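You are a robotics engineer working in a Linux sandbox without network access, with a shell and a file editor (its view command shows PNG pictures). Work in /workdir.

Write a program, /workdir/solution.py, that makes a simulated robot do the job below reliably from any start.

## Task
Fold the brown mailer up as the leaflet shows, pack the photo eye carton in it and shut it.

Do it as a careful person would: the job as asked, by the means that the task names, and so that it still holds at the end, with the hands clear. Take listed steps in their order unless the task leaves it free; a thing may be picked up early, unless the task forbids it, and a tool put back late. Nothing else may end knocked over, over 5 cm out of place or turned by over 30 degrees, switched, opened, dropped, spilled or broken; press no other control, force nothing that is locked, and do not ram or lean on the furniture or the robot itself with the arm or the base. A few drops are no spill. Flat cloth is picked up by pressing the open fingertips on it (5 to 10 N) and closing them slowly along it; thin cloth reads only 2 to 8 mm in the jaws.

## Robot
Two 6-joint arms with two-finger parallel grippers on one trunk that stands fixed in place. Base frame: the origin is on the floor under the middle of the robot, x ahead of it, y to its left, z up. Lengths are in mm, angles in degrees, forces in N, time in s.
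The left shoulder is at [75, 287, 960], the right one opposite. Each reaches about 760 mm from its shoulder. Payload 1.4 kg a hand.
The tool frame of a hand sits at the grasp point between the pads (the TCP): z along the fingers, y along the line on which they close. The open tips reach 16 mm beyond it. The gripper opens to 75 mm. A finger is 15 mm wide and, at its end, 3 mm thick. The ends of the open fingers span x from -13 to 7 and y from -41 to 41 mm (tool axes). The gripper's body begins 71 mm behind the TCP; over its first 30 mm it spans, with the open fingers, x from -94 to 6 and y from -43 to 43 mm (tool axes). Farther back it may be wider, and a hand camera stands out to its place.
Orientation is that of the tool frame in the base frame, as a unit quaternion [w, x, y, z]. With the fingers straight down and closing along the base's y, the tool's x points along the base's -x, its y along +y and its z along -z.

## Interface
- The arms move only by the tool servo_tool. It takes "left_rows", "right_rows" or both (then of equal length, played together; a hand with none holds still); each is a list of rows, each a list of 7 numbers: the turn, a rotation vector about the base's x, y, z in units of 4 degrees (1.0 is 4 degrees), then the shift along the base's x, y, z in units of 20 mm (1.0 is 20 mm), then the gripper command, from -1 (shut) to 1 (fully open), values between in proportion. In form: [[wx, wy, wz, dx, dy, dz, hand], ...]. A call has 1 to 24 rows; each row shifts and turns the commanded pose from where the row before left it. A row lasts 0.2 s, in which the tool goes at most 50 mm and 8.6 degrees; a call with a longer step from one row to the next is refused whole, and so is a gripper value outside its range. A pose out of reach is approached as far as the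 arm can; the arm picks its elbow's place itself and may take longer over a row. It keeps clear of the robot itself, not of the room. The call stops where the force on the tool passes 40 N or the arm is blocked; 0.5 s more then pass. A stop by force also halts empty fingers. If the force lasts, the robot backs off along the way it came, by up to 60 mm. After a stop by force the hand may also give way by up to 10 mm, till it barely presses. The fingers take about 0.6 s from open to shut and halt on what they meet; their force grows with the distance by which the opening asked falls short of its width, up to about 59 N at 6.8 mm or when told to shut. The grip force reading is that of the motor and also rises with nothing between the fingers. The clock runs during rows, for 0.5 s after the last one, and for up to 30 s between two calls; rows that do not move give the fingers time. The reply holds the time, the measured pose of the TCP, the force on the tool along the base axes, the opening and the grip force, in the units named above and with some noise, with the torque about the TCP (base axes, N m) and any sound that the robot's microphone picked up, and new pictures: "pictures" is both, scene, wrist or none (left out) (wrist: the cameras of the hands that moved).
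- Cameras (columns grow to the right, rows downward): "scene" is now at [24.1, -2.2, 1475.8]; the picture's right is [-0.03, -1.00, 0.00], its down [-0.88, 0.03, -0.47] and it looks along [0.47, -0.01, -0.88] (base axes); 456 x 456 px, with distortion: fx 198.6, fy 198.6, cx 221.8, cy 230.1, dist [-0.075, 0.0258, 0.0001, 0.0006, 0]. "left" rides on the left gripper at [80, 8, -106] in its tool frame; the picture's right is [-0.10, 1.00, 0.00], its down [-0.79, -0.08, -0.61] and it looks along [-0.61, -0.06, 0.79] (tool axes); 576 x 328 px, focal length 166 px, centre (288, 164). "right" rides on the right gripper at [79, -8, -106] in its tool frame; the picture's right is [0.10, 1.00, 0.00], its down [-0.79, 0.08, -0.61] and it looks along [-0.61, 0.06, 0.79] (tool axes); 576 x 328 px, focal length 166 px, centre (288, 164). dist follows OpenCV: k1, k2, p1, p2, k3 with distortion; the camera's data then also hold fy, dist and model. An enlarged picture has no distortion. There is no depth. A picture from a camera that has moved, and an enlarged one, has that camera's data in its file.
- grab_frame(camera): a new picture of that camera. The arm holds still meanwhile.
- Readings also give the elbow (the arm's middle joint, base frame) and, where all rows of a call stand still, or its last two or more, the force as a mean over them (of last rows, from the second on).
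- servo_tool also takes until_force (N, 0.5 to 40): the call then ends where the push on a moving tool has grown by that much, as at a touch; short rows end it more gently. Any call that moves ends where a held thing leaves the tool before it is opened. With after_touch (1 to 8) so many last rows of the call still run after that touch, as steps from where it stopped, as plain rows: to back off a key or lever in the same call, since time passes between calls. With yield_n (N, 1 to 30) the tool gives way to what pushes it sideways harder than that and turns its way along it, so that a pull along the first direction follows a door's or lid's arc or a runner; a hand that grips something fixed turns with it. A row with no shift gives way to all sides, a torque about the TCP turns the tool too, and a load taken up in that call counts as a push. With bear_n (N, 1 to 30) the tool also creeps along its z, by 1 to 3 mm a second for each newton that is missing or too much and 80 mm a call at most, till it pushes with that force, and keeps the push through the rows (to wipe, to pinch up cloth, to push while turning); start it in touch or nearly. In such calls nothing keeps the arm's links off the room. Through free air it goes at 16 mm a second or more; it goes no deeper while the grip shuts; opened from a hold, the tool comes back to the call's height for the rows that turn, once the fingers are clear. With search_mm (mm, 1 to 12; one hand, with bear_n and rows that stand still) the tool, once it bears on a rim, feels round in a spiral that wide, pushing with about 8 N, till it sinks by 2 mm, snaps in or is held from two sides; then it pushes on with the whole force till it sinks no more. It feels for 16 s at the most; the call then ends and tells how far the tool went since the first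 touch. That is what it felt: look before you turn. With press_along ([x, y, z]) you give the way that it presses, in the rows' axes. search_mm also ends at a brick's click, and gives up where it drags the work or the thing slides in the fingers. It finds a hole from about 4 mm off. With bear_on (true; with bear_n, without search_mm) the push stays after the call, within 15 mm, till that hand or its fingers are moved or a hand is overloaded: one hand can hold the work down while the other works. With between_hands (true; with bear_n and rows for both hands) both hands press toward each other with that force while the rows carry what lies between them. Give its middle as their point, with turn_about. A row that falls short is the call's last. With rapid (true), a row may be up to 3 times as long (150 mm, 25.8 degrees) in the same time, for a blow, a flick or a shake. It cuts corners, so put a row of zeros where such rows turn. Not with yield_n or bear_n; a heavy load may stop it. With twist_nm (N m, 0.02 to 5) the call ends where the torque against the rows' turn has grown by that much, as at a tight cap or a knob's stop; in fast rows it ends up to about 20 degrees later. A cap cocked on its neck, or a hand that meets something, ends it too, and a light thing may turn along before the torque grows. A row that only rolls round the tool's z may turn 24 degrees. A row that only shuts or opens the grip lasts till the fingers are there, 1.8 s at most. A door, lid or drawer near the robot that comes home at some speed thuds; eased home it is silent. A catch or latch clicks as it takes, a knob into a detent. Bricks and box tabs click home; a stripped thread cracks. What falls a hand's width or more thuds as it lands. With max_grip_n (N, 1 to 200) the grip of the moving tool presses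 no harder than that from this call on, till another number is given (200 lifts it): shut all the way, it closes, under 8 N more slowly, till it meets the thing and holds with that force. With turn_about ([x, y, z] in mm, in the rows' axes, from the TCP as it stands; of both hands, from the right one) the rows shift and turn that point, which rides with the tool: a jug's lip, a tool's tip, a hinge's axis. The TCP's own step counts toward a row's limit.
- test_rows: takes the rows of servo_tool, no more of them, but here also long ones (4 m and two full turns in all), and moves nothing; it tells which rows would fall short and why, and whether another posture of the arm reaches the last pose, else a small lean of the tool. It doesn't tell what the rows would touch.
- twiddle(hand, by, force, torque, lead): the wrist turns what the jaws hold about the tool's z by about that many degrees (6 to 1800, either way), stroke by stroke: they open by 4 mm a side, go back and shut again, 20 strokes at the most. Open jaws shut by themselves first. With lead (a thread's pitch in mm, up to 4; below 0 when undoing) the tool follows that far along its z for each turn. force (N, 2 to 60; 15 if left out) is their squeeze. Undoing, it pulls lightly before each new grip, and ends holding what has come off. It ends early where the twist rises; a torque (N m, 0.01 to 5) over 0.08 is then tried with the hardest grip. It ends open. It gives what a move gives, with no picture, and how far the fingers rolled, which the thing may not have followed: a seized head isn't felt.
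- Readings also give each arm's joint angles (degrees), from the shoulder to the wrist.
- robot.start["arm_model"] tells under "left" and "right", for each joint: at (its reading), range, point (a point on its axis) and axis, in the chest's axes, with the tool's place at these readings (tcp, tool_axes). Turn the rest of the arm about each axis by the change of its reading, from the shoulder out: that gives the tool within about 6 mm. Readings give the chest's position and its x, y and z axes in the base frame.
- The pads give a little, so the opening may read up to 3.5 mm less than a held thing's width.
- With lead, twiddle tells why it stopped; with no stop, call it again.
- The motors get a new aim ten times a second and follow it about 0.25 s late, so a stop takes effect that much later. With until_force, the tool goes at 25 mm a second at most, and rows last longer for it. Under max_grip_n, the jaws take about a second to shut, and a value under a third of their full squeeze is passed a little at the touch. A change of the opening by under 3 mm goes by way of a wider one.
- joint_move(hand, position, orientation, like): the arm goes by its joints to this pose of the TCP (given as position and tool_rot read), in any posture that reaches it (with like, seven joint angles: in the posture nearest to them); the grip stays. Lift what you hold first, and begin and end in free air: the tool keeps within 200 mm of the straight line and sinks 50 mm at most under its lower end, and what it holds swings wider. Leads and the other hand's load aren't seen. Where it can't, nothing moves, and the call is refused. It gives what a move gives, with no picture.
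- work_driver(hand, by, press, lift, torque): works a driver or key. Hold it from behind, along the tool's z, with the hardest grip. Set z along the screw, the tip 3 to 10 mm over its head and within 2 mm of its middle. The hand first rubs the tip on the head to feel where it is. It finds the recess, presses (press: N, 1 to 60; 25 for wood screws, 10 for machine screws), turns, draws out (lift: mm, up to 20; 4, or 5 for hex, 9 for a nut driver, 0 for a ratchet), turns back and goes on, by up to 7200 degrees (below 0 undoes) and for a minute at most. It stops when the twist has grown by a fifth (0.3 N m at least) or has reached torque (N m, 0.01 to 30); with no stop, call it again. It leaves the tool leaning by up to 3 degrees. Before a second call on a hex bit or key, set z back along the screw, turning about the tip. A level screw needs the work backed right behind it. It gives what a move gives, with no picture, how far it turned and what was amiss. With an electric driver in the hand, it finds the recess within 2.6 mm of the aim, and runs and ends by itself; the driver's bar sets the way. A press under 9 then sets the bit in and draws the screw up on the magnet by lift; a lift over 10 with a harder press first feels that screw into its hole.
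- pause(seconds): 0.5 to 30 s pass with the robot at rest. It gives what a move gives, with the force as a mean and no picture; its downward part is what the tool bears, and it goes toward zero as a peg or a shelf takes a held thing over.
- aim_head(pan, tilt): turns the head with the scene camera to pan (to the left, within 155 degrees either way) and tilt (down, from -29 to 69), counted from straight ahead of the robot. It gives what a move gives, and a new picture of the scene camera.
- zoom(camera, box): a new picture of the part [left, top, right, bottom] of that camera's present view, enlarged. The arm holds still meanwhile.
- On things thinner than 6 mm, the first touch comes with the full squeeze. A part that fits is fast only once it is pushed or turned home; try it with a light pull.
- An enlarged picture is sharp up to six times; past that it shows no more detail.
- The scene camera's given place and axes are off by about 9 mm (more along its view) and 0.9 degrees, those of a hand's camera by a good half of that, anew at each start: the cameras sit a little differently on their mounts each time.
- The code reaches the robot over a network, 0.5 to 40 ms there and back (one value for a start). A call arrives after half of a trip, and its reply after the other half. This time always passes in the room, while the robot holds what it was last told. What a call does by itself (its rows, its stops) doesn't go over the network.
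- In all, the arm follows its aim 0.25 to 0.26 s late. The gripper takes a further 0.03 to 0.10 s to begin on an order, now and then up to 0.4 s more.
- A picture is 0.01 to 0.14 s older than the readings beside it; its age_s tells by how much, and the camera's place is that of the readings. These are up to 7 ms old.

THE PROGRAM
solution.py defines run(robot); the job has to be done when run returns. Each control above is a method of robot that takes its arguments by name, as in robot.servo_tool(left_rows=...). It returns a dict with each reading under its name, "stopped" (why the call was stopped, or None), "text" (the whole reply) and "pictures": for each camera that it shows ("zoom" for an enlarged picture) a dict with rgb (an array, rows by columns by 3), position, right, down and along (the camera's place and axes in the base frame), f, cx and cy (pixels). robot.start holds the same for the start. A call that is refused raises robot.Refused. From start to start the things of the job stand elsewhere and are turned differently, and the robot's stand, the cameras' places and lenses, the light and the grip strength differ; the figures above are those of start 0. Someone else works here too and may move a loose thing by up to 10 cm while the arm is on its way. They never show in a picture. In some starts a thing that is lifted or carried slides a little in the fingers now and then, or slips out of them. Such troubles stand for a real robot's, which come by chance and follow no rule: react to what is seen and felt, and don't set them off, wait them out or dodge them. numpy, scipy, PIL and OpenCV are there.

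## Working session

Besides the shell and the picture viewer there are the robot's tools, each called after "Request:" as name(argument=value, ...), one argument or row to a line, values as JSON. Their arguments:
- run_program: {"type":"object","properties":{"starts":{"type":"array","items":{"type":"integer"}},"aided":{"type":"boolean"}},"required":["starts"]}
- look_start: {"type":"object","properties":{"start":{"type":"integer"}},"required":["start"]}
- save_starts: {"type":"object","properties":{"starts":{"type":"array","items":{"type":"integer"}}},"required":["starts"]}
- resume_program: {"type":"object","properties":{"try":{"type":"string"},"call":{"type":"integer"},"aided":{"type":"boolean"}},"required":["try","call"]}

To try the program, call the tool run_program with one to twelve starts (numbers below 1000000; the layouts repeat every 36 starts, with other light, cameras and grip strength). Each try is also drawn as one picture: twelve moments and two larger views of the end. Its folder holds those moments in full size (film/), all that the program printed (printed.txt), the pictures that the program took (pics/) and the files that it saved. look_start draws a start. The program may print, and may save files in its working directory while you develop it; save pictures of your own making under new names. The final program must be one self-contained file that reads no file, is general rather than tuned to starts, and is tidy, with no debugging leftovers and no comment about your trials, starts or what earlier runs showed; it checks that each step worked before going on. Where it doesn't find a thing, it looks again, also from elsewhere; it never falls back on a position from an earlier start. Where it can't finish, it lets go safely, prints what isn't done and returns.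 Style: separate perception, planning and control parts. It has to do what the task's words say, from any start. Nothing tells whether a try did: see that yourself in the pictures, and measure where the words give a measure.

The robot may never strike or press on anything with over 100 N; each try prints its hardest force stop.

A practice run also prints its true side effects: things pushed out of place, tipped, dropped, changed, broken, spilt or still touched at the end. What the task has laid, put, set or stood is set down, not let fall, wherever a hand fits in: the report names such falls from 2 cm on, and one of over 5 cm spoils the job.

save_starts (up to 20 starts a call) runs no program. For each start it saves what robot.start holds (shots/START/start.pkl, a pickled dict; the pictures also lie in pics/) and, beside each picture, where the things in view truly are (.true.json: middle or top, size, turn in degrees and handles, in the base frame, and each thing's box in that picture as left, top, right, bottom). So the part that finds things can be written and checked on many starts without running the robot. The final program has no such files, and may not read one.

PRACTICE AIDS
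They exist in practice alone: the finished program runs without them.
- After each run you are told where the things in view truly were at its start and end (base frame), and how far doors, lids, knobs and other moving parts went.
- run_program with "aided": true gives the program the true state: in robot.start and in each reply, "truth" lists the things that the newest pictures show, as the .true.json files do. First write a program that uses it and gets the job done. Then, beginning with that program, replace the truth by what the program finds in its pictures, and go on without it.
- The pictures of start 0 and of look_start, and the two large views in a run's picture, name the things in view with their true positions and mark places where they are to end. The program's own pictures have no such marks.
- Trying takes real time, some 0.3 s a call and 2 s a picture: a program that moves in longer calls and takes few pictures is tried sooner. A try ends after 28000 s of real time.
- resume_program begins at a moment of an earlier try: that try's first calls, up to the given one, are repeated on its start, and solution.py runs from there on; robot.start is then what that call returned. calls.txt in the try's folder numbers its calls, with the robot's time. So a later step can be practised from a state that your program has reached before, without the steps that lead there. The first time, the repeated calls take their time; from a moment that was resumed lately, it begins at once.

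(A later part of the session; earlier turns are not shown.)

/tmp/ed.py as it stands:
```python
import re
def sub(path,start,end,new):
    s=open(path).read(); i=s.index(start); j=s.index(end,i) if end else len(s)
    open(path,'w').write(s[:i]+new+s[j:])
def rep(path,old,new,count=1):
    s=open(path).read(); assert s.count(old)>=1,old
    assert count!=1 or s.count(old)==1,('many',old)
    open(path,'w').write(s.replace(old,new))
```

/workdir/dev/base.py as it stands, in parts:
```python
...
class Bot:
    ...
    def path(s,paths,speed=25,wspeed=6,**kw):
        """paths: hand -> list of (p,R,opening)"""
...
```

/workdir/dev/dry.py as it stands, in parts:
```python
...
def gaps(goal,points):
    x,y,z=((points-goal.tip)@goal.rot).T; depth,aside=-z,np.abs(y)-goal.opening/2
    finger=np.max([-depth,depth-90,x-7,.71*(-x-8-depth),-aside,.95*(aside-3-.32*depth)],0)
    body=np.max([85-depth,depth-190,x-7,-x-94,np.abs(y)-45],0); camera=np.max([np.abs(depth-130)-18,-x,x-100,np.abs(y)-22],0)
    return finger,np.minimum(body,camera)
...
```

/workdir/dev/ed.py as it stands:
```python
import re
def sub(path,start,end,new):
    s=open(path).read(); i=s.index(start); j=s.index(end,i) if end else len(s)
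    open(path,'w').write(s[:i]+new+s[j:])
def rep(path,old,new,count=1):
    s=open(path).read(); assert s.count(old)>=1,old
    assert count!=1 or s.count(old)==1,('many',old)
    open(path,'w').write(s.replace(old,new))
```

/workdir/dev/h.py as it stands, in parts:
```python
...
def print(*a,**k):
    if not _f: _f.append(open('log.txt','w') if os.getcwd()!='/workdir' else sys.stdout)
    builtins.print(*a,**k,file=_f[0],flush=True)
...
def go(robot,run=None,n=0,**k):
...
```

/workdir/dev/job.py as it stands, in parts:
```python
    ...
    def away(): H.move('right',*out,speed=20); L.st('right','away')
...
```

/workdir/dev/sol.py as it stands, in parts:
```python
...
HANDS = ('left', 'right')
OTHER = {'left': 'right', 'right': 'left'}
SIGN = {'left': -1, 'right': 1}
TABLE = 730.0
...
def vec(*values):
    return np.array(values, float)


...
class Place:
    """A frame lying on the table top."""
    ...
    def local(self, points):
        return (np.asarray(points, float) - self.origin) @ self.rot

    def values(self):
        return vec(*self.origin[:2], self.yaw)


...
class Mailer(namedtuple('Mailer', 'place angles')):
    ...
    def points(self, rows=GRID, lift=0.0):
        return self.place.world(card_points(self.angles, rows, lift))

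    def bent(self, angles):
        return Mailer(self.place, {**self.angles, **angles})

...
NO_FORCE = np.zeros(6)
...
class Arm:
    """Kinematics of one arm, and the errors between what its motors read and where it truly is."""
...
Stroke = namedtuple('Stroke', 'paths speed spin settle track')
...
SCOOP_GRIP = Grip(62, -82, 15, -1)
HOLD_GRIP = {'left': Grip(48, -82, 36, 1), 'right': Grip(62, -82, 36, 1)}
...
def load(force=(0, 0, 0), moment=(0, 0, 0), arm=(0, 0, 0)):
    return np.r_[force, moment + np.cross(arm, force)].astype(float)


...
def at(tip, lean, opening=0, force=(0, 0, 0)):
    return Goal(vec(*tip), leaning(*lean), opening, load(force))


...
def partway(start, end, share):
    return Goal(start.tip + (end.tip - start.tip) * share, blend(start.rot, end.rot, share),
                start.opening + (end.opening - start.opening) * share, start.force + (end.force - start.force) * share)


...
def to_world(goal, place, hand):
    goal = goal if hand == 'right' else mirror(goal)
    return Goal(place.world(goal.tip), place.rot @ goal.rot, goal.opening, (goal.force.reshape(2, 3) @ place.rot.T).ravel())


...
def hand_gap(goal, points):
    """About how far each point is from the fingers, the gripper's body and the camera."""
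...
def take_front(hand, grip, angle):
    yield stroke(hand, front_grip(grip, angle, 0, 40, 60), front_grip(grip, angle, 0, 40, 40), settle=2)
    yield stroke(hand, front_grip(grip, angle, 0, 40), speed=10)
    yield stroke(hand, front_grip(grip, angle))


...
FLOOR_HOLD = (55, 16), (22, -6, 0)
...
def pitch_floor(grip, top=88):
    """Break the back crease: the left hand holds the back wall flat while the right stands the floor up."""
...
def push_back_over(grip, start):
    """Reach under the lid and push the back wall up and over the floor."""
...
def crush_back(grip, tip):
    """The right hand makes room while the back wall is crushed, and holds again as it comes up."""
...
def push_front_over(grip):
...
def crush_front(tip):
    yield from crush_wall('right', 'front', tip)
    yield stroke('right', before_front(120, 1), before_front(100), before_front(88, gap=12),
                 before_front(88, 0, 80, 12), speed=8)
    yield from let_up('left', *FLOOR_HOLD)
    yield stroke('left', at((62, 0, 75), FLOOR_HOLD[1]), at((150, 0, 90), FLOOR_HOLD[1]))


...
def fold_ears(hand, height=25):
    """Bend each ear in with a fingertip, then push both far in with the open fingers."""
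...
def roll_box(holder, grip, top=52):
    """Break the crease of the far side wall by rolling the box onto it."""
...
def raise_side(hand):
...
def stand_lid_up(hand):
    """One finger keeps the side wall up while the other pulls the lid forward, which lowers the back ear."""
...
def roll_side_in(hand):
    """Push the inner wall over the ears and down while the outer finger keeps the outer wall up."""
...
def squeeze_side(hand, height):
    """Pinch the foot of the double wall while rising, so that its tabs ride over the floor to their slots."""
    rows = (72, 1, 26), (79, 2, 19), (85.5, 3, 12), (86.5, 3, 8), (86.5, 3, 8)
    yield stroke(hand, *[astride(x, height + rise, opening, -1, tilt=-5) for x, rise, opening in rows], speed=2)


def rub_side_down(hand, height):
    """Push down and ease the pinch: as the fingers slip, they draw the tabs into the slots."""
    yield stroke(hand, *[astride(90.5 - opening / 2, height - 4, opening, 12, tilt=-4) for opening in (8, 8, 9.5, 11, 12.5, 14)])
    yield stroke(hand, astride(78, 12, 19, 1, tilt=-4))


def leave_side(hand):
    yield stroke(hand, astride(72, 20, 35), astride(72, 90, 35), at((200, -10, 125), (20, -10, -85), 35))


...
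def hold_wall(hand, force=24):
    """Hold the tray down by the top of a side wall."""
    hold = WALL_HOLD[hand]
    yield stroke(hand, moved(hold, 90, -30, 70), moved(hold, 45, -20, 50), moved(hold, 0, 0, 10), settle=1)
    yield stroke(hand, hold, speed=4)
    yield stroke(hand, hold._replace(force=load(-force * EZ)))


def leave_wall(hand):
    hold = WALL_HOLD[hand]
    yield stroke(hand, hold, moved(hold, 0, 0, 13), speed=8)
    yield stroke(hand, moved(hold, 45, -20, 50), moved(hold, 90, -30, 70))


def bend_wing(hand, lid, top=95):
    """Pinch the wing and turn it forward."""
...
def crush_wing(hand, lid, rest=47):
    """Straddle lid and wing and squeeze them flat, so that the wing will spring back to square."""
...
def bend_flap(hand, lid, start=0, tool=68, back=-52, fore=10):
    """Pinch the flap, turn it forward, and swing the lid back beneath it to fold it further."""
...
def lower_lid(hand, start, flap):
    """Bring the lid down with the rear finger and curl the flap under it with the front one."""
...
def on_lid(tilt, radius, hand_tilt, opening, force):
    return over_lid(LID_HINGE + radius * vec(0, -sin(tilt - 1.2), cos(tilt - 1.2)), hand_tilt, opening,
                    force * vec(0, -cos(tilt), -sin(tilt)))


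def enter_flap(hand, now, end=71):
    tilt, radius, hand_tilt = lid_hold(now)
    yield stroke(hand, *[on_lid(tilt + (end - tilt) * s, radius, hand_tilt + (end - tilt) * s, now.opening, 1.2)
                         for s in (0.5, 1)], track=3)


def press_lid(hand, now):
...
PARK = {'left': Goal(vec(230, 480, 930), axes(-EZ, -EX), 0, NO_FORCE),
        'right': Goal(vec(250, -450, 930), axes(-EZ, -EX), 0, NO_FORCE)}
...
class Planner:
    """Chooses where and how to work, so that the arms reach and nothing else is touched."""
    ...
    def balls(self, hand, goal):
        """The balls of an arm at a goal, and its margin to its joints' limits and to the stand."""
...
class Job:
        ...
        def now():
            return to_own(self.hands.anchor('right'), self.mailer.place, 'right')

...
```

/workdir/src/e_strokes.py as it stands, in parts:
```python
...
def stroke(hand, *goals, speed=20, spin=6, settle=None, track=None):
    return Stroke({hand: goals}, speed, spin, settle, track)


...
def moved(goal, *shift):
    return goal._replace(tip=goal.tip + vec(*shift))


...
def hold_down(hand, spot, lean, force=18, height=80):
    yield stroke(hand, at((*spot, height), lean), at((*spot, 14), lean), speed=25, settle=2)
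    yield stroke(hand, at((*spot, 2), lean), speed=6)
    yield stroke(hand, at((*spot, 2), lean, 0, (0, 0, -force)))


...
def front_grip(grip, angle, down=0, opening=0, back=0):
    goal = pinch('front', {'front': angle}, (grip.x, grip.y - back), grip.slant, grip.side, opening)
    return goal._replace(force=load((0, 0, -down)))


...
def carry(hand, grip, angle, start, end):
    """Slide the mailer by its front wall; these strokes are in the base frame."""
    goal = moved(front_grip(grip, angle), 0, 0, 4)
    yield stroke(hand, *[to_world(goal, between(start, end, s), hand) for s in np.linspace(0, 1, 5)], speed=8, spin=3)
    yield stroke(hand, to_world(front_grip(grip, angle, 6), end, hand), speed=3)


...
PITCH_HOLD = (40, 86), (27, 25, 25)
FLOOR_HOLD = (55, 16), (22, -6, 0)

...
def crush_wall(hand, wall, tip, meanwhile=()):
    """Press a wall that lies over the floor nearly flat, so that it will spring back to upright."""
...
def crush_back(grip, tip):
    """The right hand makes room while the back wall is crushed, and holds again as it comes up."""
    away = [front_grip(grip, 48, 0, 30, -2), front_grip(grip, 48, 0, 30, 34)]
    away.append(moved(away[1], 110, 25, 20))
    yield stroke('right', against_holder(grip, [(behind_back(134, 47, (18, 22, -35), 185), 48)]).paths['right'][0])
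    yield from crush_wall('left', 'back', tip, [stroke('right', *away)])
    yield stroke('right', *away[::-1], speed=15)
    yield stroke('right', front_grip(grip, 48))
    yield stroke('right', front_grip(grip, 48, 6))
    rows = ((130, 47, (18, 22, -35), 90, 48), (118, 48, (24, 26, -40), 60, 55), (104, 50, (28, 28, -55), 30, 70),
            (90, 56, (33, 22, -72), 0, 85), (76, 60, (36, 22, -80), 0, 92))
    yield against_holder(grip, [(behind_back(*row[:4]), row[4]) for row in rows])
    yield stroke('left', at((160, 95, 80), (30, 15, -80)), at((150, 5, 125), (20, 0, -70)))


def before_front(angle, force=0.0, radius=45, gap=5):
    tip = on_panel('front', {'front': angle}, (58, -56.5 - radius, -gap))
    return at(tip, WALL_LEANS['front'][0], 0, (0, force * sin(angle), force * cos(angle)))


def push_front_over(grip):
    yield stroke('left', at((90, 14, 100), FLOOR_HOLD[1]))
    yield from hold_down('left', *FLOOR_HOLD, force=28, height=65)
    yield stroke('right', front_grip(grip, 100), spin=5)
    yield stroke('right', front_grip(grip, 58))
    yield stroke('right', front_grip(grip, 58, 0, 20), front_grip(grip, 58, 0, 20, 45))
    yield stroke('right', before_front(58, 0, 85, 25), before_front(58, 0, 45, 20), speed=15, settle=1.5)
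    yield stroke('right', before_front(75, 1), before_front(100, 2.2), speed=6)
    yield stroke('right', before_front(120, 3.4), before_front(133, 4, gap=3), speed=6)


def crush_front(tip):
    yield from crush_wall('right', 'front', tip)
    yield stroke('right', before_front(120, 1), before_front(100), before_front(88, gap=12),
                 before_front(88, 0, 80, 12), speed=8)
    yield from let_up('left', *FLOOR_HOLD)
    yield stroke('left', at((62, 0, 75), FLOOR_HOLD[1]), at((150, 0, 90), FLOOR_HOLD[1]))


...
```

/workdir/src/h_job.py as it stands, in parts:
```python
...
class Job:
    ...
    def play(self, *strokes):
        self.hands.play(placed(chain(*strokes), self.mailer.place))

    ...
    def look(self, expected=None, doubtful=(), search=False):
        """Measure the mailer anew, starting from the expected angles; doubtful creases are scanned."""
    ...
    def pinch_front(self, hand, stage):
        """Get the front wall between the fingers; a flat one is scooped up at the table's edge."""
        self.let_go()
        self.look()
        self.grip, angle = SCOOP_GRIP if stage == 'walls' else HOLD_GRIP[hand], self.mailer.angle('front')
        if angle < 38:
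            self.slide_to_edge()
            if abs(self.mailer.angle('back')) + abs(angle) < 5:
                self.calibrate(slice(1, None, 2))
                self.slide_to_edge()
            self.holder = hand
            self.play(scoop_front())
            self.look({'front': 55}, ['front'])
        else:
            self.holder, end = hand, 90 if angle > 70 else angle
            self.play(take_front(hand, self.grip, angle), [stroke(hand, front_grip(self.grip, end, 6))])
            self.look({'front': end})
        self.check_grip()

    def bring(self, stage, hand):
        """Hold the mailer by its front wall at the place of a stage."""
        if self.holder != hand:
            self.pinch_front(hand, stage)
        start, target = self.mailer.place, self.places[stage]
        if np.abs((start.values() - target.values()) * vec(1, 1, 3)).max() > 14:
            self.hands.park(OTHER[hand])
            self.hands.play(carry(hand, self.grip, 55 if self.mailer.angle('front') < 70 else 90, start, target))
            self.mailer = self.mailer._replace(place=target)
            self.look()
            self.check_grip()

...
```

```bash
cd /workdir; for s in 9 11 6 13 5 2; do echo "--- $s"; cut -c1-170 runs/108_start$s/log.txt | grep -v "look calibrate\|GAVE UP" ; done
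```

```text
--- 9
== #0 survey t0
#5 carton find_carton [ 563. -158.   37.] 26 1.6 err[3.5 1.9]1 z13 tilt0
#6 carton find_carton [ 564. -156.   36.] 26 0.6 err[0.7 0.7]0 z13 tilt0
== #6 calibrate t6
== #50 make_room t50
places d112 1 sc(446,-153,-66) wa(386,34,-54) le(386,-97,-78) ri(386,168,-96) li(386,66,-84) 0.6
places d112 0 sc(362,-106,-36) wa(386,8,-54) le(386,-97,-78) ri(386,168,-96) li(386,66,-84) 1.3
#52 carton slide_carton [ 566. -153.   37.] 26 0.8 err[-2.2 -0.3]1 z13 tilt0
#59 carton find_carton [ 584. -285.   21.] 26 0.5 err[0.5 0.9]-0 z13 tilt0
places d112 1 sc(362,-106,-36) wa(386,8,-54) le(386,-97,-78) ri(386,168,-96) li(386,66,-84) 1.3
== #59 crease_walls t126
#60 look pinch_front 0.98 err[0.1 0.1]-0.0 mv[-0. -0.]0 
#62 look slide_to_edge 0.93 err[-0.   0.2]0.0 mv[-0. -0.]-0 
#70 look slide_to_edge 0.97 err[-0.4 -0.4]0.2 mv[-4.  4.]-3 
#110 look pinch_front 0.82 err[0.8 0.4]-0.2 mv[-2. 11.]4 F51/51
#114 look bring 0.79 err[0.2 1.5]-0.5 mv[-1. -2.]2 
#125 look crease_walls 0.84 err[0.1 0.5]0.1 mv[5. 5.]1 F70/67 B33/32
== #125 raise_back t223
#142 look raise_back 0.78 err[ 0.1 -0.1]-0.1 mv[ 1. -2.]1 F92/92 B87/86 LB-16/-15 RB-15/-15
== #142 raise_front t260
   #144 ! stopped in row 5 (left hand): the force on the tool passed its limit at 40 N (the readings
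Trouble in the step "stand the front wall up": the arm was stopped: stopped in row 5 (left hand): the force on the tool passed its limit at 40 N (the readings are from af
calls 148 real 273s cpu 49s sim 289s
--- 11
== #0 survey t0
#5 carton find_carton [ 511. -278.  168.] 26 2.4 err[3.1 4. ]0 z13 tilt0
#6 carton find_carton [ 515. -275.  168.] 26 0.8 err[0.3 1.1]-0 z13 tilt0
== #6 calibrate t7
== #50 make_room t49
places d90 1 sc(326,-72,-54) wa(338,-38,-60) le(350,-91,-78) ri(350,105,-102) li(350,51,-90) 0.8
== #50 crease_walls t74
#51 look pinch_front 0.98 err[0.3 0.4]-0.0 mv[-0. -0.]0 
#53 look slide_to_edge 0.94 err[0.3 0.7]-0.3 mv[-0. -1.]0 
#60 look slide_to_edge 0.98 err[0.4 0.6]-0.2 mv[-2. -1.]-1 
#101 look pinch_front 0.22 0.80 err[0.7 2.4]-0.7 mv[-3. 15.]4 F48/50
#105 look bring 0.89 err[0.3 2.2]-0.5 mv[-3. -4.]2 
#116 look crease_walls 0.86 err[0.4 1.2]-0.2 mv[4. 6.]1 F66/67 B32/32
== #116 raise_back t168
#133 look raise_back 0.77 err[0.8 0.9]-0.3 mv[0. 2.]1 F92/91 B87/86 LB-15/-14 RB-15/-14
== #133 raise_front t207
   #135 ! stopped in row 5 (left hand): the force on the tool passed its limit at 40 N (the readings
Trouble in the step "stand the front wall up": the arm was stopped: stopped in row 5 (left hand): the force on the tool passed its limit at 40 N (the readings are from af
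calls 139 real 221s cpu 22s sim 239s
--- 6
== #0 survey t0
#5 carton find_carton [642. -69.  63.] 26 1.7 err[ 4.2 -1.8]-1 z13 tilt0
#6 carton find_carton [645. -66.  63.] 26 0.7 err[ 0.2 -0.4]-0 z13 tilt0
== #6 calibrate t6
== #50 make_room t49
places d259 1 sc(410,60,-34) wa(410,70,-52) le(458,27,-58) ri(434,153,-94) li(398,122,-94) 0.2
places d259 0 sc(434,24,-28) wa(410,70,-52) le(458,44,-52) ri(434,153,-94) li(398,122,-94) 0.3
== #50 crease_walls t111
#51 look pinch_front 0.97 err[0.3 0.1]0.0 mv[-0.  0.]-0 
#53 look slide_to_edge 0.90 err[0.2 0.1]-0.1 mv[-0. -0.]0 
#62 look slide_to_edge 0.92 err[0.  0.7]-0.1 mv[17.  9.]9 
#64 look slide_to_edge 0.95 err[0.1 0.7]0.0 mv[-0. -1.]-0 
#71 look slide_to_edge 0.92 err[0.7 0.7]-0.0 mv[11.  3.]3 
#73 look slide_to_edge 0.94 err[0.5 0.7]-0.1 mv[-1. -1.]0 
#80 look slide_to_edge 0.93 err[0.2 0.5]-0.4 mv[1. 0.]3 
#123 look pinch_front 0.21 0.71 err[0.5 2.7]-0.6 mv[-3. 18.]5 F49/48
#127 look bring 0.76 err[0.3 4.4]-0.6 mv[-2. -5.]3 
#140 look crease_walls 0.67 err[0.6 1.2]-0.0 mv[5. 5.]1 F70/67 B32/32
== #140 raise_back t243
#157 look raise_back 0.71 err[0.3 1.2]-0.4 mv[1. 3.]1 F92/90 B86/86 LB-14/-13 RB-14/-13
== #157 raise_front t277
#183 look raise_front 0.84 err[0.5 0.5]-0.4 mv[-1. -0.]1 F80/? LF-20/-10 RF-20/?
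== #183 tuck_ears_l t311
#184 look pinch_front 0.76 err[0.5 0.7]-0.4 mv[-1. -1.]0 
#192 look pinch_front 0.73 err[0.2 1.1]-0.0 mv[-1.  4.]-0 F90/89
#195 look bring 0.69 err[-0.2  1.1]-0.0 mv[ 3. -2.]-0 
#209 look tuck_ears 0.75 err[-0.1  0.7]-0.1 mv[1. 0.]-0 B73/72 LF85/80 LB80/?
== #209 lock_side_l t352
#212 look lock_side 0.67 err[-0.5  0.4]-0.2 mv[ 6. -4.]-1 Lo21/?
#239 look lock_side 0.55 0.58 err[0.  1.2]0.0 mv[ 0. -0.]0 B84/83 LF90/84 LB90/? Lo51/52 Lt89/44 Li90/66
Trouble in the step "lock the side wall on the left": the tabs have not clicked home.
calls 243 real 426s cpu 47s sim 460s
--- 13
== #0 survey t0
#5 carton find_carton [544. -72.  49.] 26 2.7 err[ 4.  -0.6]-3 z13 tilt0
#6 carton find_carton [546. -70.  51.] 26 1.2 err[ 0.5 -0.5]-1 z13 tilt0
== #6 calibrate t6
== #50 make_room t51
places d237 1 sc(350,113,-54) wa(350,119,-54) le(386,79,-54) ri(362,179,-90) li(374,107,-90) -0.1
places d237 0 sc(374,94,-60) wa(374,95,-54) le(398,41,-54) ri(398,153,-96) li(374,107,-90) 0.8
#52 carton slide_carton [549. -67.  50.] 26 7.9 err[-3.1 -0.2]-2 z13 tilt0
#59 carton find_carton [ 593. -159.   40.] 26 1.4 err[ 1.3 -1.2]-0 z13 tilt0
places d237 1 sc(374,94,-60) wa(374,95,-54) le(398,41,-54) ri(398,153,-96) li(374,107,-90) 0.8
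== #59 crease_walls t141
#60 look pinch_front 0.97 err[-0.1  0.5]0.0 mv[ 0. -1.]-0 
#62 look slide_to_edge 0.89 err[-0.   0.6]0.1 mv[ 0. -1.]-0 
#69 look slide_to_edge 0.93 err[-0.2  0.4]-0.1 mv[-6.  5.]-3 
#109 look pinch_front 0.75 err[-2.2  3.5]-0.9 mv[-2. 14.]3 F60/51
#113 look bring 0.87 err[-0.2  1. ]-0.0 mv[9. 3.]-1 F60/54
#125 look crease_walls 0.70 err[-0.1  0.8]-0.2 mv[2. 9.]0 F70/67 B34/33
== #125 raise_back t238
#129 look bring 0.67 err[-0.1  1.2]-0.3 mv[5. 2.]-0 F70/54
Trouble in the step "stand the back wall up": the front wall is not between the fingers.
calls 131 real 250s cpu 51s sim 244s
--- 5
== #0 survey t0
#5 carton find_carton [ 578. -109.   30.] 26 2.4 err[2.4 0.2]-1 z13 tilt0
#6 carton find_carton [ 582. -106.   32.] 26 0.8 err[-2.4 -0.2]0 z13 tilt0
== #6 calibrate t7
== #50 make_room t50
places d204 1 sc(362,51,-46) wa(362,51,-46) le(398,17,-64) ri(362,172,-94) li(362,72,-82) 0.7
places d204 0 sc(362,51,-46) wa(362,51,-46) le(398,9,-58) ri(362,172,-94) li(362,72,-82) 1.0
#52 carton slide_carton [ 585. -104.   30.] 26 12.5 err[-6.1 -1.1]-1 z13 tilt0
#59 carton find_carton [ 603. -175.   24.] 26 0.9 err[-1.3 -0.3]1 z13 tilt0
places d204 1 sc(362,51,-46) wa(362,51,-46) le(398,9,-58) ri(362,172,-94) li(362,72,-82) 1.0
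== #59 crease_walls t143
#60 look pinch_front 0.97 err[-0.2  0.8]0.2 mv[ 0. -1.]-0 
#62 look slide_to_edge 0.93 err[-0.1  1.3]0.3 mv[ 0. -1.]-0 
#69 look slide_to_edge 0.87 err[0.7 1.8]0.3 mv[-1.  9.]-3 
#71 look slide_to_edge 0.74 err[0.5 1.5]0.3 mv[-1. -2.]-0 
#78 look slide_to_edge 0.88 err[0.6 1.2]-0.0 mv[ 0. -3.]-1 
#118 look pinch_front 0.74 err[0.4 2.7]-0.3 mv[-4. 12.]3 F64/51
#130 look crease_walls 0.87 err[0.6 2.2]0.5 mv[2. 5.]0 F66/66 B33/32
== #130 raise_back t241
#134 look bring 0.82 err[0.3 2.1]0.3 mv[-2. -2.]1 F66/53
#150 look raise_back 0.83 err[0.9 1.6]0.1 mv[1. 2.]1 F92/90 B89/88 LB-21/-21 RB-22/-21
== #150 raise_front t285
   #152 ! stopped in row 5 (left hand): the force on the tool passed its limit at 40 N (the readings
Trouble in the step "stand the front wall up": the arm was stopped: stopped in row 5 (left hand): the force on the tool passed its limit at 40 N (the readings are from af
calls 156 real 298s cpu 52s sim 295s
--- 2
== #0 survey t0
#5 carton find_carton [ 538. -204.  112.] 26 1.4 err[-0.2 -1.5]1 z13 tilt0
#6 carton find_carton [ 542. -203.  112.] 26 0.5 err[-0.4  2.1]0 z13 tilt0
== #6 calibrate t6
== #50 make_room t50
places d157 1 sc(434,-104,-42) wa(410,47,-66) le(398,-45,-78) ri(422,101,-102) li(410,34,-90) 0.4
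places d157 0 sc(398,-57,-48) wa(410,-42,-60) le(422,-74,-72) ri(422,101,-102) li(410,34,-90) 1.0
#52 carton slide_carton [ 545. -201.  112.] 26 1.4 err[-0.7  5.2]0 z13 tilt0
#59 carton find_carton [ 609. -288.  102.] 26 0.6 err[-0.3  1.6]0 z13 tilt0
places d157 1 sc(398,-57,-48) wa(410,-42,-60) le(422,-74,-72) ri(422,101,-102) li(410,34,-90) 1.0
== #59 crease_walls t129
#60 look pinch_front 0.98 err[0.2 0.3]-0.0 mv[-0. -0.]0 
#62 look slide_to_edge 0.96 err[0.4 0.5]0.3 mv[-0. -0.]-0 
#70 look slide_to_edge 0.98 err[-0.   1.1]0.3 mv[-4.  3.]0 
#111 look pinch_front 0.43 0.88 err[0.7 2.4]-0.1 mv[-4. 13.]5 F50/50
#115 look bring 0.83 err[0.  3.8]-0.1 mv[-4. -5.]3 
#126 look crease_walls 0.76 err[-0.1  1.9]0.3 mv[2. 3.]2 F69/67 B33/32
== #126 raise_back t231
#130 look bring 0.68 err[-0.1  1.9]0.2 mv[-2. -3.]2 F69/54
Trouble in the step "stand the back wall up": the front wall is not between the fingers.
calls 132 real 242s cpu 46s sim 245s
```

```bash
cd /workdir && ls runs/108_start9/film | head -20; grep -n "" runs/108_start9/calls.txt | sed -n 140,148p; cat > /tmp/t1.py <<'E'
import sys,pickle; sys.path.insert(0,'/workdir/dev')
from sol import *
np.set_printoptions(precision=0,suppress=True,linewidth=200)
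for s,n in ((9,142),(11,133),(5,150),(6,157)):
    j,_,A=pickle.load(open(f'runs/108_start{s}/state{n}.pkl','rb')); M=j.mailer; P=j.planner; print(s,M.place.values(),j.grip)
    R=j.hands.goal['right']; c2,r2,_=P.balls('right',R)
    for B in (86,80):
      card=M.bent({'back':B}).points(); card=card[card[:,2]>TABLE+10]
      for tip in ((90,14,100),(55,16,65),(55,16,14),(55,16,2)):
        goal=to_world(at(tip,FLOOR_HOLD[1]),M.place,'left'); c,r,mm=P.balls('left',goal); gaps=cdist(c,card).min(1)-r; hg=hand_gap(goal,card)
        G=cdist(c,c2)-r[:,None]-r2
        if B==86: print('  ',tip,f'{mm:.1f} ball{gaps.argmin()} {gaps.min():.0f} hand {hg.min():.0f}',M.place.local(card[hg.argmin()]),'arms',np.unravel_index(G.argmin(),G.shape),f'{G.min():.0f}')
E
python3 /tmp/t1.py | sed 's/np.int64//g'
```

```text
00_0s.png
01_21s.png
02_34s.png
03_59s.png
04_93s.png
05_118s.png
06_138s.png
07_169s.png
08_187s.png
09_226s.png
10_254s.png
11_289s.png
140:140 268.9 s servo_tool
141:141 271.6 s servo_tool
142:142 271.6 s zoom
143:143 274.9 s servo_tool
144:144 276.9 s servo_tool
145:145 279.8 s servo_tool
146:146 283.0 s servo_tool
147:147 285.7 s servo_tool
148:148 288.6 s servo_tool
9 [391.   7. -50.] Grip(x=np.float64(57.748564620710184), y=np.float64(-83.07117951966241), slant=15, side=-1)
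   (90, 14, 100) 4.0 ball17 13 hand 18 [-77.  72. 184.] arms ((14), (24)) 23
   (55, 16, 65) 4.9 ball19 7 hand 12 [-82.  68. 141.] arms ((14), (24)) -9
   (55, 16, 14) 4.7 ball19 4 hand 7 [-95.  63.  88.] arms ((10), (24)) 18
   (55, 16, 2) 4.7 ball19 3 hand 6 [-95.  62.  79.] arms ((10), (24)) 11
11 [347. -36. -56.] Grip(x=np.float64(57.11997960416374), y=np.float64(-90.88985813594208), slant=15, side=-1)
   (90, 14, 100) 2.9 ball17 12 hand 17 [-56.  71. 194.] arms ((14), (24)) 21
   (55, 16, 65) 3.9 ball19 6 hand 11 [-82.  67. 141.] arms ((14), (24)) -7
   (55, 16, 14) 3.9 ball19 3 hand 7 [-95.  63.  88.] arms ((10), (24)) 18
   (55, 16, 2) 3.9 ball19 2 hand 6 [-95.  62.  79.] arms ((10), (24)) 12
5 [365.  54. -45.] Grip(x=np.float64(57.951673238643075), y=np.float64(-90.78907020601541), slant=15, side=-1)
   (90, 14, 100) 3.5 ball17 18 hand 19 [-77.  73. 184.] arms ((14), (24)) 24
   (55, 16, 65) 4.1 ball19 11 hand 12 [-82.  69. 141.] arms ((14), (24)) -8
   (55, 16, 14) 3.8 ball19 6 hand 7 [-95.  64.  88.] arms ((10), (24)) 18
   (55, 16, 2) 3.8 ball19 5 hand 7 [-95.  63.  79.] arms ((10), (24)) 11
6 [420.  73. -49.] Grip(x=np.float64(58.04601080010784), y=np.float64(-96.73996361771019), slant=15, side=-1)
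   (90, 14, 100) 3.8 ball17 11 hand 14 [-65.  68. 194.] arms ((14), (24)) 21
   (55, 16, 65) 4.3 ball19 7 hand 9 [-86.  65. 142.] arms ((14), (24)) -5
   (55, 16, 14) 4.1 ball19 5 hand 6 [-82.  62.  94.] arms ((10), (24)) 23
   (55, 16, 2) 4.0 ball19 5 hand 5 [-95.  61.  79.] arms ((10), (24)) 18
```

View /workdir/runs/108_start9/film.png

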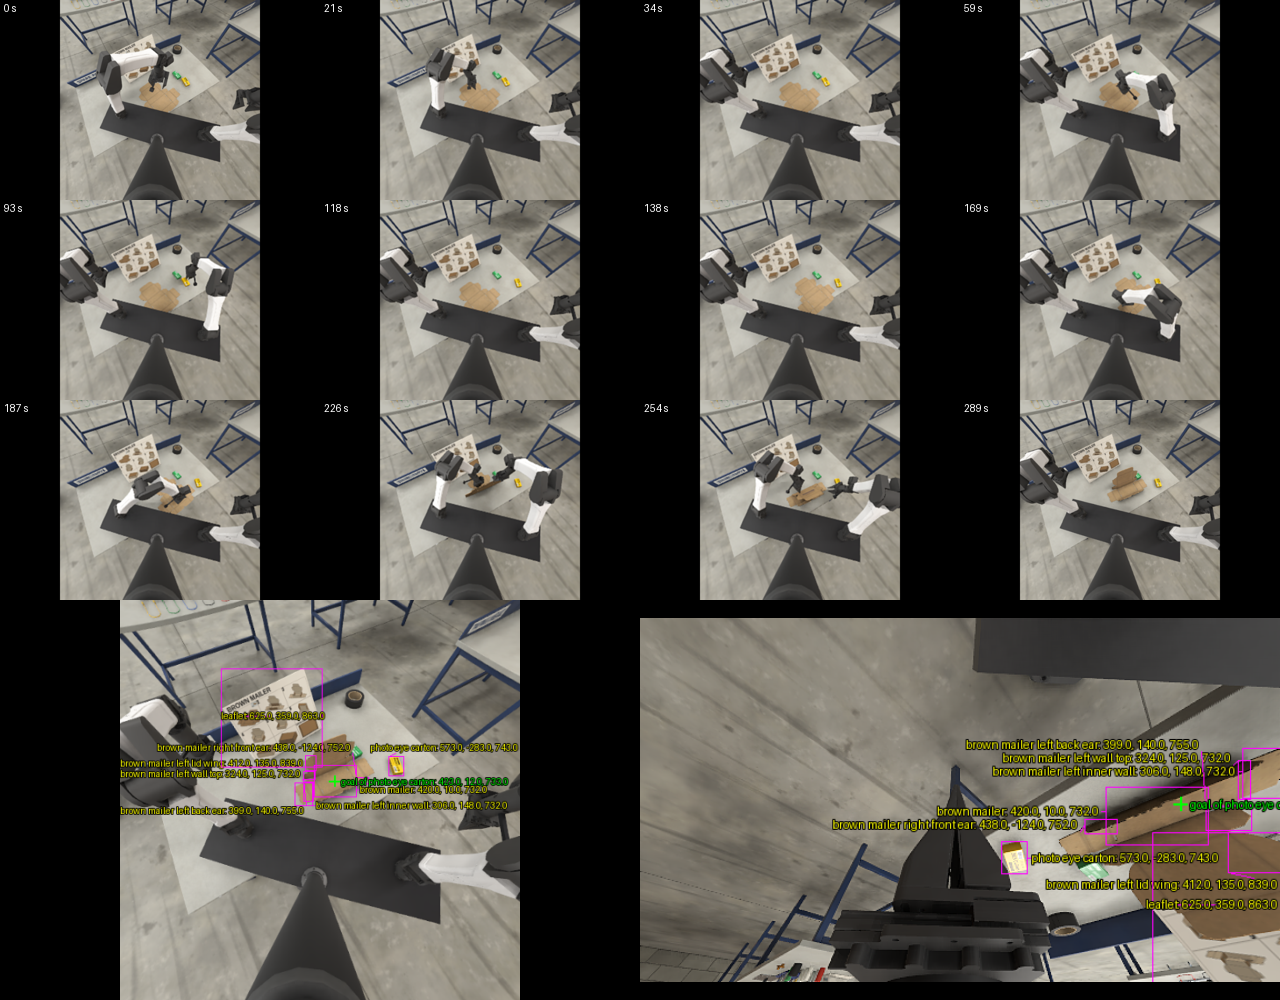

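```bash
cd /workdir && cat dev/tgap.py | head -40; cat > dev/tgap.py <<'E'
"""least gaps between the two arms along all strokes, as the job plays them"""
import sys,pickle; sys.path.insert(0,'/workdir/dev')
from sol import *
np.set_printoptions(precision=0,suppress=True,linewidth=200)
arms={h:Arm(h,(60,-300*SIGN[h],960)) for h in HANDS}
for a in arms.values(): a.errors=a.errors*0
P=Planner(arms,None,None,[])
g=SCOOP_GRIP; lid={'back':87,'lid':0}; across=on_lid(60,74,20,50,0)
def park(h): yield Stroke({h:['park']},0,0,0,0)
def side(hand):
    ho,gr=OTHER[hand],HOLD_GRIP[OTHER[hand]]
    return [('take',take_front(ho,gr,86)),('ears',fold_ears(hand)),('roll',roll_box(ho,gr)),('raise',raise_side(hand)),('lidup',stand_lid_up(hand)),('rollin',roll_side_in(hand)),('squeeze',squeeze_side(hand,22)),('rub',rub_side_down(hand,18)),('leave',leave_side(hand)),('park',park(hand))]
SEQ={'walls':([('scoop',scoop_front),('pitch',lambda:pitch_floor(g)),('over',lambda:push_back_over(g,32)),('crushb',lambda:crush_back(g,vec(68,27,38))),('front',lambda:push_front_over(g)),('crushf',lambda:crush_front(vec(58,-27,37))),('park',lambda:chain(park('left'),park('right')))],[(386,8,-54),(338,-38,-60),(410,70,-52),(362,51,-40)]),
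 'left':('left',[(386,-97,-78),(458,27,-58)]),'right':('right',[(386,168,-96),(350,105,-102)]),
 'lid':([('hold',lambda:hold_wall('right')),('wing',lambda:chain(bend_wing('left',lid),crush_wing('left',lid),park('left'),leave_wall('right'),park('right'))),('hold',lambda:hold_wall('left')),('wing',lambda:chain(bend_wing('right',lid),crush_wing('right',lid),park('right'))),('flap',lambda:chain(bend_flap('right',lid),park('right'))),('lid',lambda:chain(lower_lid('right',0,53),enter_flap('right',across),press_lid('right',on_lid(71,74,31,50,0))))],[(386,50,-89),(362,154,-88)])}
for name,(seq,places) in SEQ.items():
    rows={}
    for pl in places:
        pl=Place(*pl); now=dict(PARK)
        for tag,st in (side(seq) if isinstance(seq,str) else [(t,f()) for t,f in seq]):
            for k,it in enumerate(st):
                for i in range(max(map(len,it.paths.values()))):
                    end={h:p[min(i,len(p)-1)] for h,p in it.paths.items()}
                    end={h:PARK[h] if isinstance(x,str) else to_world(x,pl,h) for h,x in end.items()}
                    for s in np.arange(1,9)/8:
                        B={h:P.balls(h,(partway(now[h],end[h],s) if h in end else now[h])._replace(force=NO_FORCE)) for h in HANDS}
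                        G=cdist(B['left'][0],B['right'][0])-B['left'][1][:,None]-B['right'][1]
                        key=(tag,k)
                        if G.min()<rows.get(key,(float(sys.argv[1]),))[0]: rows[key]=(G.min(),i,s,*map(int,np.unravel_index(G.argmin(),G.shape)),int(pl.yaw))
                    now.update(end)
    print(name,' | '.join(f'{k[0]}{k[1]}.{v[1]}@{v[2]:.1f} {v[0]:.0f} b{v[3]}-{v[4]} y{v[5]}' for k,v in rows.items()))
E
python3 dev/tgap.py 20
```

```text
import sys,pickle; sys.path.insert(0,'/workdir/dev')
from sol import *
np.set_printoptions(precision=0,suppress=True,linewidth=200)
j=pickle.load(open('runs/102_start14/state277.pkl','rb'))[0]
P=Planner(j.hands.arms,j.planner.edge,j.planner.leaflet,j.planner.others)
m=j.mailer._replace(place=j.places['lid']); c=j.carton._replace(place=Place(560,-183,120))
grip,drop,mg=P.transfer(c,m)
def gap(hand,g,pts):
    c,r,_=P.balls(hand,g); d=np.linalg.norm(c[:,None]-pts,axis=2).min(1)-r; return d[:14].min().round(),d[:14].argmin(),d[14:].min().round(),14+d[14:].argmin()
prev=raised(grip,0)
for it in bring_carton(grip,drop,48,m):
    for g in it.paths['right']:
        for s in (.25,.5,.75,1):
            x=partway(prev,g,s); print(m.place.local(x.tip),*gap('right',x,m.points()),end=' | ')
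        print(); prev=g
lid=card_points({'back':85},BACK_ROWS); lid=lid[lid[:,2]>110]
for name in ('left','right','lid'):
    pl=j.places[name]
    rows=sorted((gap(h,to_world(g,pl,h),pl.world(lid))[:2],h[0],str(g.tip)) for h,g,_ in moments(P.stages[name].strokes))
    print(name,*[f'{r[0][0]:.0f} b{r[0][1]} {r[1]}{r[2]}' for r in rows[:6]],sep=' | ')
walls front1.0@1.0 -8 b14-24 y-40 | front2.0@1.0 8 b10-24 y-40 | front4.0@1.0 -3 b10-24 y-40 | front5.0@0.1 4 b10-24 y-40 | front8.1@1.0 16 b14-20 y-60 | front9.1@1.0 -0 b14-15 y-60 | crushf0.0@1.0 -2 b14-15 y-60 | crushf1.1@1.0 -6 b14-15 y-60 | crushf2.1@1.0 -15 b14-15 y-60 | crushf3.0@0.1 -14 b14-15 y-60 | crushf4.0@0.1 -3 b14-15 y-60 | crushf6.0@1.0 5 b14-15 y-60 | front3.0@0.1 8 b10-24 y-40 | crushf5.0@0.1 14 b10-14 y-40
left 
right 
lid 
```

```bash
cd /workdir && cat > /tmp/e1.py <<'E'
import sys; sys.path.insert(0,'/workdir/dev')
from ed import *
rep('src/e_strokes.py',"FLOOR_HOLD = (55, 16), (22, -6, 0)","FLOOR_HOLD = (64, 15), (28, -7, 0)")
sub('src/e_strokes.py',"def push_front_over(grip):","    yield stroke('right', before_front(58, 0, 85","""def push_front_over(grip):
    yield stroke('right', front_grip(grip, 100, 6), spin=5)
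    yield stroke('right', front_grip(grip, 60, 4))
    yield stroke('left', at((100, 12, 100), FLOOR_HOLD[1]))
    yield from hold_down('left', *FLOOR_HOLD, force=28, height=65)
    yield stroke('right', front_grip(grip, 58), front_grip(grip, 58, 0, 20), front_grip(grip, 58, 0, 20, 45))
""")
rep('src/e_strokes.py',"at((62, 0, 75), FLOOR_HOLD[1])","at((75, 0, 75), FLOOR_HOLD[1])")
rep('src/e_strokes.py',"""    yield from crush_wall('left', 'back', tip, [stroke('right', *away)])
    yield stroke('right', *away[::-1], speed=15)
""","""    yield from crush_wall('left', 'back', tip, [stroke('right', *away(grip))])
    grip = SCOOP_GRIP
    yield stroke('right', *away(grip)[::-1], speed=15)
""")
rep('src/e_strokes.py',"""    away = [front_grip(grip, 48, 0, 30, -2), front_grip(grip, 48, 0, 30, 34)]
    away.append(moved(away[1], 110, 25, 20))
""","""    def away(grip):
        off = front_grip(grip, 48, 0, 30, 34)
        return front_grip(grip, 48, 0, 30, -2), off, moved(off, 110, 25, 20)

""")
rep('src/h_job.py',"self.look({'front': 55}, ['front'])","self.look({'front': 52})")
rep('src/h_job.py',"""        if np.abs((start.values() - target.values()) * vec(1, 1, 3)).max() > 14:
            self.hands.park(OTHER[hand])
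            self.hands.play(carry(hand, self.grip, 55 if self.mailer.angle('front') < 70 else 90, start, target))
            self.mailer = self.mailer._replace(place=target)
            self.look()
""","""        if np.abs((start.values() - target.values()) * vec(1, 1, 3)).max() > 16:
            angle = 55 if self.mailer.angle('front') < 75 else 90
            self.hands.park(OTHER[hand])
            self.hands.play(carry(hand, self.grip, angle, start, target))
            self.mailer = self.mailer._replace(place=target)
            self.look({'front': angle - 1})
""")
E
python3 /tmp/e1.py && python3 build.py && python3 dev/tgap.py 20 && python3 dev/why.py walls 6 9 && cat > solution.py <<'E'
import sys; sys.path.insert(0,'/workdir/dev')
from h import *
def run(robot):
    go(robot,'108_start6',209,tries=1,peek=('lock_side_l',),only=('Lo','Lt','Li','B','F','LF','LB'),stop='tuck_ears_r')
E
```

```text
2147 lines
walls front9.1@1.0 13 b14-15 y-60 | crushf0.0@1.0 11 b14-15 y-60 | crushf1.1@1.0 9 b14-15 y-60 | crushf2.1@1.0 3 b14-15 y-60 | crushf3.0@0.1 4 b14-15 y-60 | crushf4.0@0.1 11 b14-15 y-60
left 
right 
lid 
6 d259 walls [386.  93. -52.] e79 1.6
     l[150.   5. 125.]o0 stand 1.6 | l[150.   0.  90.]o0 stand 1.7 | r[ 62. -52.  27.]o0 j4 1.8 | r[ 62. -62.  87.]o40 j6 2.1 | r[ 62. -61.  67.]o40 j6 2.1
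9 d112 walls [386.  21. -60.] e178 1.7
     r[ 62. -96.  46.]o30 j3 1.7 | r[ 62. -96.  46.]o30 j3 1.7 | r[ 62. -62.  87.]o40 j6 2.0 | r[ 62. -61.  67.]o40 j6 2.0 | r[ 62. -58.  27.]o0 j6 2.0
```

Request:
resume_program(
  try="runs/108_start6",
  call=209,
  aided=true,
)

```text
start 6: the program ran to its end; ended at 431 s after 35 calls; force stops 0; side effects: mailer front is still touched; picture: runs/109_start6/film.png
truly, at the start (base frame, mm): brown mailer middle [499.0, 119.0, 731.0], turned 18.0 degrees; photo eye carton middle [634.0, -73.0, 743.0], turned -117.0 degrees; brown mailer inside top [498.0, 122.0, 733.0], turned 18.0 degrees; brown mailer left back ear middle [365.0, 161.0, 731.0], turned to 0.0 degrees (shut 90.0, open 0.0); brown mailer left inner wall middle [329.0, 63.0, 731.0], turned to 0.0 degrees (shut 90.0, open 0.0); brown mailer left wall top middle [357.0, 72.0, 731.0], turned to 0.0 degrees (shut 90.0, open 0.0); brown mailer left outer wall middle [385.0, 81.0, 731.0], turned to -0.0 degrees (shut 90.0, open 0.0); brown mailer left lid wing middle [352.0, 245.0, 731.0], turned to 0.0 degrees (shut 90.0, open 0.0); brown mailer back wall middle [474.0, 198.0, 731.0], turned to -0.0 degrees (shut 90.0, open 0.0); brown mailer left front ear middle [416.0, 5.0, 731.0], turned to -0.0 degrees (shut 90.0, open 0.0); brown mailer lid middle [448.0, 275.0, 731.0], turned to -0.0 degrees (shut 90.0, open 0.0); brown mailer tuck flap middle [424.0, 349.0, 731.0], turned to -0.0 degrees (shut 90.0, open 0.0); brown mailer front wall middle [525.0, 40.0, 731.0], turned to 0.0 degrees (shut 90.0, open 0.0); brown mailer right lid wing middle [544.0, 307.0, 731.0], turned to 0.0 degrees (shut 90.0, open 0.0); brown mailer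 right back ear middle [583.0, 232.0, 731.0], turned to 0.0 degrees (shut 90.0, open 0.0); brown mailer right outer wall middle [613.0, 156.0, 731.0], turned to -0.0 degrees (shut 90.0, open 0.0)
truly, at the end (base frame, mm): brown mailer middle [451.0, 10.0, 731.0], turned -61.0 degrees; photo eye carton middle [638.0, -77.0, 743.0], turned -120.0 degrees; brown mailer inside top [454.0, 12.0, 733.0], turned -61.0 degrees; brown mailer right front ear middle [453.0, -120.0, 756.0], turned to -10.3 degrees (shut 90.0, open 0.0); brown mailer front wall middle [400.0, -18.0, 758.0], turned to 86.9 degrees (shut 90.0, open 0.0); brown mailer right outer wall middle [510.0, -94.0, 732.0], turned to 1.0 degrees (shut 90.0, open 0.0); brown mailer right wall top middle [524.0, -121.0, 732.0], turned to 0.3 degrees (shut 90.0, open 0.0); brown mailer right inner wall middle [539.0, -146.0, 733.0], turned to 0.1 degrees (shut 90.0, open 0.0); brown mailer right back ear middle [562.0, -58.0, 756.0], turned to -12.7 degrees (shut 90.0, open 0.0); brown mailer left lid wing middle [457.0, 130.0, 840.0], turned to 1.2 degrees (shut 90.0, open 0.0); brown mailer back wall middle [502.0, 39.0, 758.0], turned to 86.0 degrees (shut 90.0, open 0.0); brown mailer right lid wing middle [557.0, -47.0, 840.0], turned to 1.2 degrees (shut 90.0, open 0.0); brown mailer left wall top middle [407.0, 89.0, 785.0], turned to 82.7 degrees (shut 90.0, open 0.0); brown mailer left outer wall middle [405.0, 92.0, 758.0], turned to 89.5 degrees (shut 90.0, open 0.0); brown mailer lid middle [507.0, 42.0, 839.0], turned to -0.6 degrees (shut 90.0, open 0.0); brown mailer left front ear middle [378.0, 72.0, 758.0], turned to 89.5 degrees (shut 90.0, open 0.0)
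truly, parts that move: brown mailer left back ear turns from 90 (shut) to 0 (open) degrees: 0 at the start, -26.2 to 152 on the way, 89.5 at the end; brown mailer left inner wall turns from 90 (shut) to 0 (open) degrees: 0 at the start, 0 to 110.5 on the way, 96.5 at the end; brown mailer left wall top turns from 90 (shut) to 0 (open) degrees: 0 at the start, 0 to 98.7 on the way, 82.7 at the end; brown mailer left outer wall turns from 90 (shut) to 0 (open) degrees: -0 at the start, -5.6 to 90.5 on the way, 89.5 at the end; brown mailer left lid wing turns from 90 (shut) to 0 (open) degrees: 0 at the start, 0 to 1.5 on the way, 1.2 at the end; brown mailer back wall turns from 90 (shut) to 0 (open) degrees: -0 at the start, -5.8 to 148.9 on the way, 86 at the end; brown mailer left front ear turns from 90 (shut) to 0 (open) degrees: -0 at the start, -23.6 to 156.9 on the way, 89.5 at the end; brown mailer lid turns from 90 (shut) to 0 (open) degrees: -0 at the start, -0.6 to 4.3 on the way, -0.6 at the end
```

```bash
cd /workdir && D=$(ls -d runs/*|tail -1); cat $D/log.txt
```

```text
== #209 lock_side_l t238
 #210 r [-16.3 -55.9 139.5] e [-2.5  0.6  0. ] 1d o2.4 g54 F=89 B=72 dM[-47.2  -0.1]-0
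 #212 r [ 71.9 -61.1  24.6] e [ 7.5 -3.5  0.6] 1d o2.4 g54 F=88 B=72 LF=80 dM[ 7.  -4.4]-1
#214 look lock_side 0.67 err[-0.3  0.4]-0.1 mv[ 7. -4.]-1 Lo20/?
 #217 l [217.3   8.4  14.5] e [-0.7  0.4 -0.5] 0d o0.0 g41 
 #218 l [180.6   6.9  39.3] e [ 0.6 -1.1 -0.7] 1d o0.0 g42 Lo=29 Lt=2 F=88 B=72 LF=80 LB=77 dM[ 0.1 -0.4]-0
 #220 l [97.7 -1.1 96.4] e [-0.3 -1.1  0.9] 1d o0.0 g42 Lo=85 Lt=5 Li=4 F=88 LF=89 LB=88 dM[ 0.1 -0.3]0
 #222 l [108.9  73.3  89.5] e [ 5.3 -0.1 -3.5] 1d o74.6 g0 Lo=84 Lt=4 Li=3 F=87 LF=89 LB=87 dM[0.4 0.2]-0
 #224 l [108.   12.2  90.1] e [ 4.4  6.8 -2.9] 1d o74.9 g1 Lo=84 Lt=4 Li=3 F=92 LF=89 LB=89 dM[ 0.5 -0.2]-0
 #226 l [102.  -15.9  91.8] e [ 5.  -5.9 -3.2] 2d o0.0 g38 Lo=85 Lt=3 Li=3 F=87 B=80 LF=89 LB=88 dM[ 0.3 -0. ]-0
 #228 l [ 72.9 -14.1  71.6] e [12.  -0.1  0.1] 2d o0.0 g38 Lo=90 Lt=45 Li=12 F=87 B=80 LF=90 LB=90 dM[ 0.3 -0. ]-0
 #230 l [ 74.2 -10.4  58.4] e [ 2.2 -4.4  0.4] 1d o50.4 g0 Lo=90 Lt=74 Li=15 F=87 B=82 LF=90 LB=93 dM[0.6 0.1]-0
 #232 l [76.7 -8.2 28.5] e [ 0.2 -2.2  0.5] 1d o38.9 g0 Lo=90 Lt=97 Li=36 F=87 B=86 LF=90 LB=90 dM[0.4 0.2]-0
 #234 l [80.3 -6.3 23.5] e [-1.2 -0.3  3.5] 1d o32.1 g1 Lo=90 Lt=99 Li=46 F=87 B=86 LF=90 LB=90 dM[0.6 0.1]-0
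 #236 l [88.7 -4.9 28.9] e [-1.8  1.1  2.3] 1d o9.2 g21 Lo=90 Lt=70 Li=110 F=87 B=86 LF=90 LB=90 dM[2.4 1.6]-0
   #238 ! heard: click, click
 #238 l [93.2 -9.7 10.7] e [  2.7  -3.7 -14.1] 1d o13.7 g1 Lo=90 Lt=83 Li=98 F=87 B=86 LF=90 LB=90 dM[1.6 1.1]0
 #240 l [89.1 -7.4  6.9] e [ 1.6 -1.4 -5.1] 1d o18.4 g0 Lo=90 Lt=83 Li=96 F=87 B=86 LF=90 LB=90 dM[1.6 1.1]0
 #242 l [201.9  -7.7 124.8] e [ 1.9  2.3 -0.2] 1d o34.8 g0 Lo=90 Lt=83 F=87 B=86 LF=90 dM[1.6 1.1]0
#244 look lock_side 0.66 err[-0.2  0.7]-0.1 mv[2. 1.]0 B86/86 LF90/90 LB90/? Lo89/90
== #244 halted
calls 244 real 294s cpu 2s sim 431s
```

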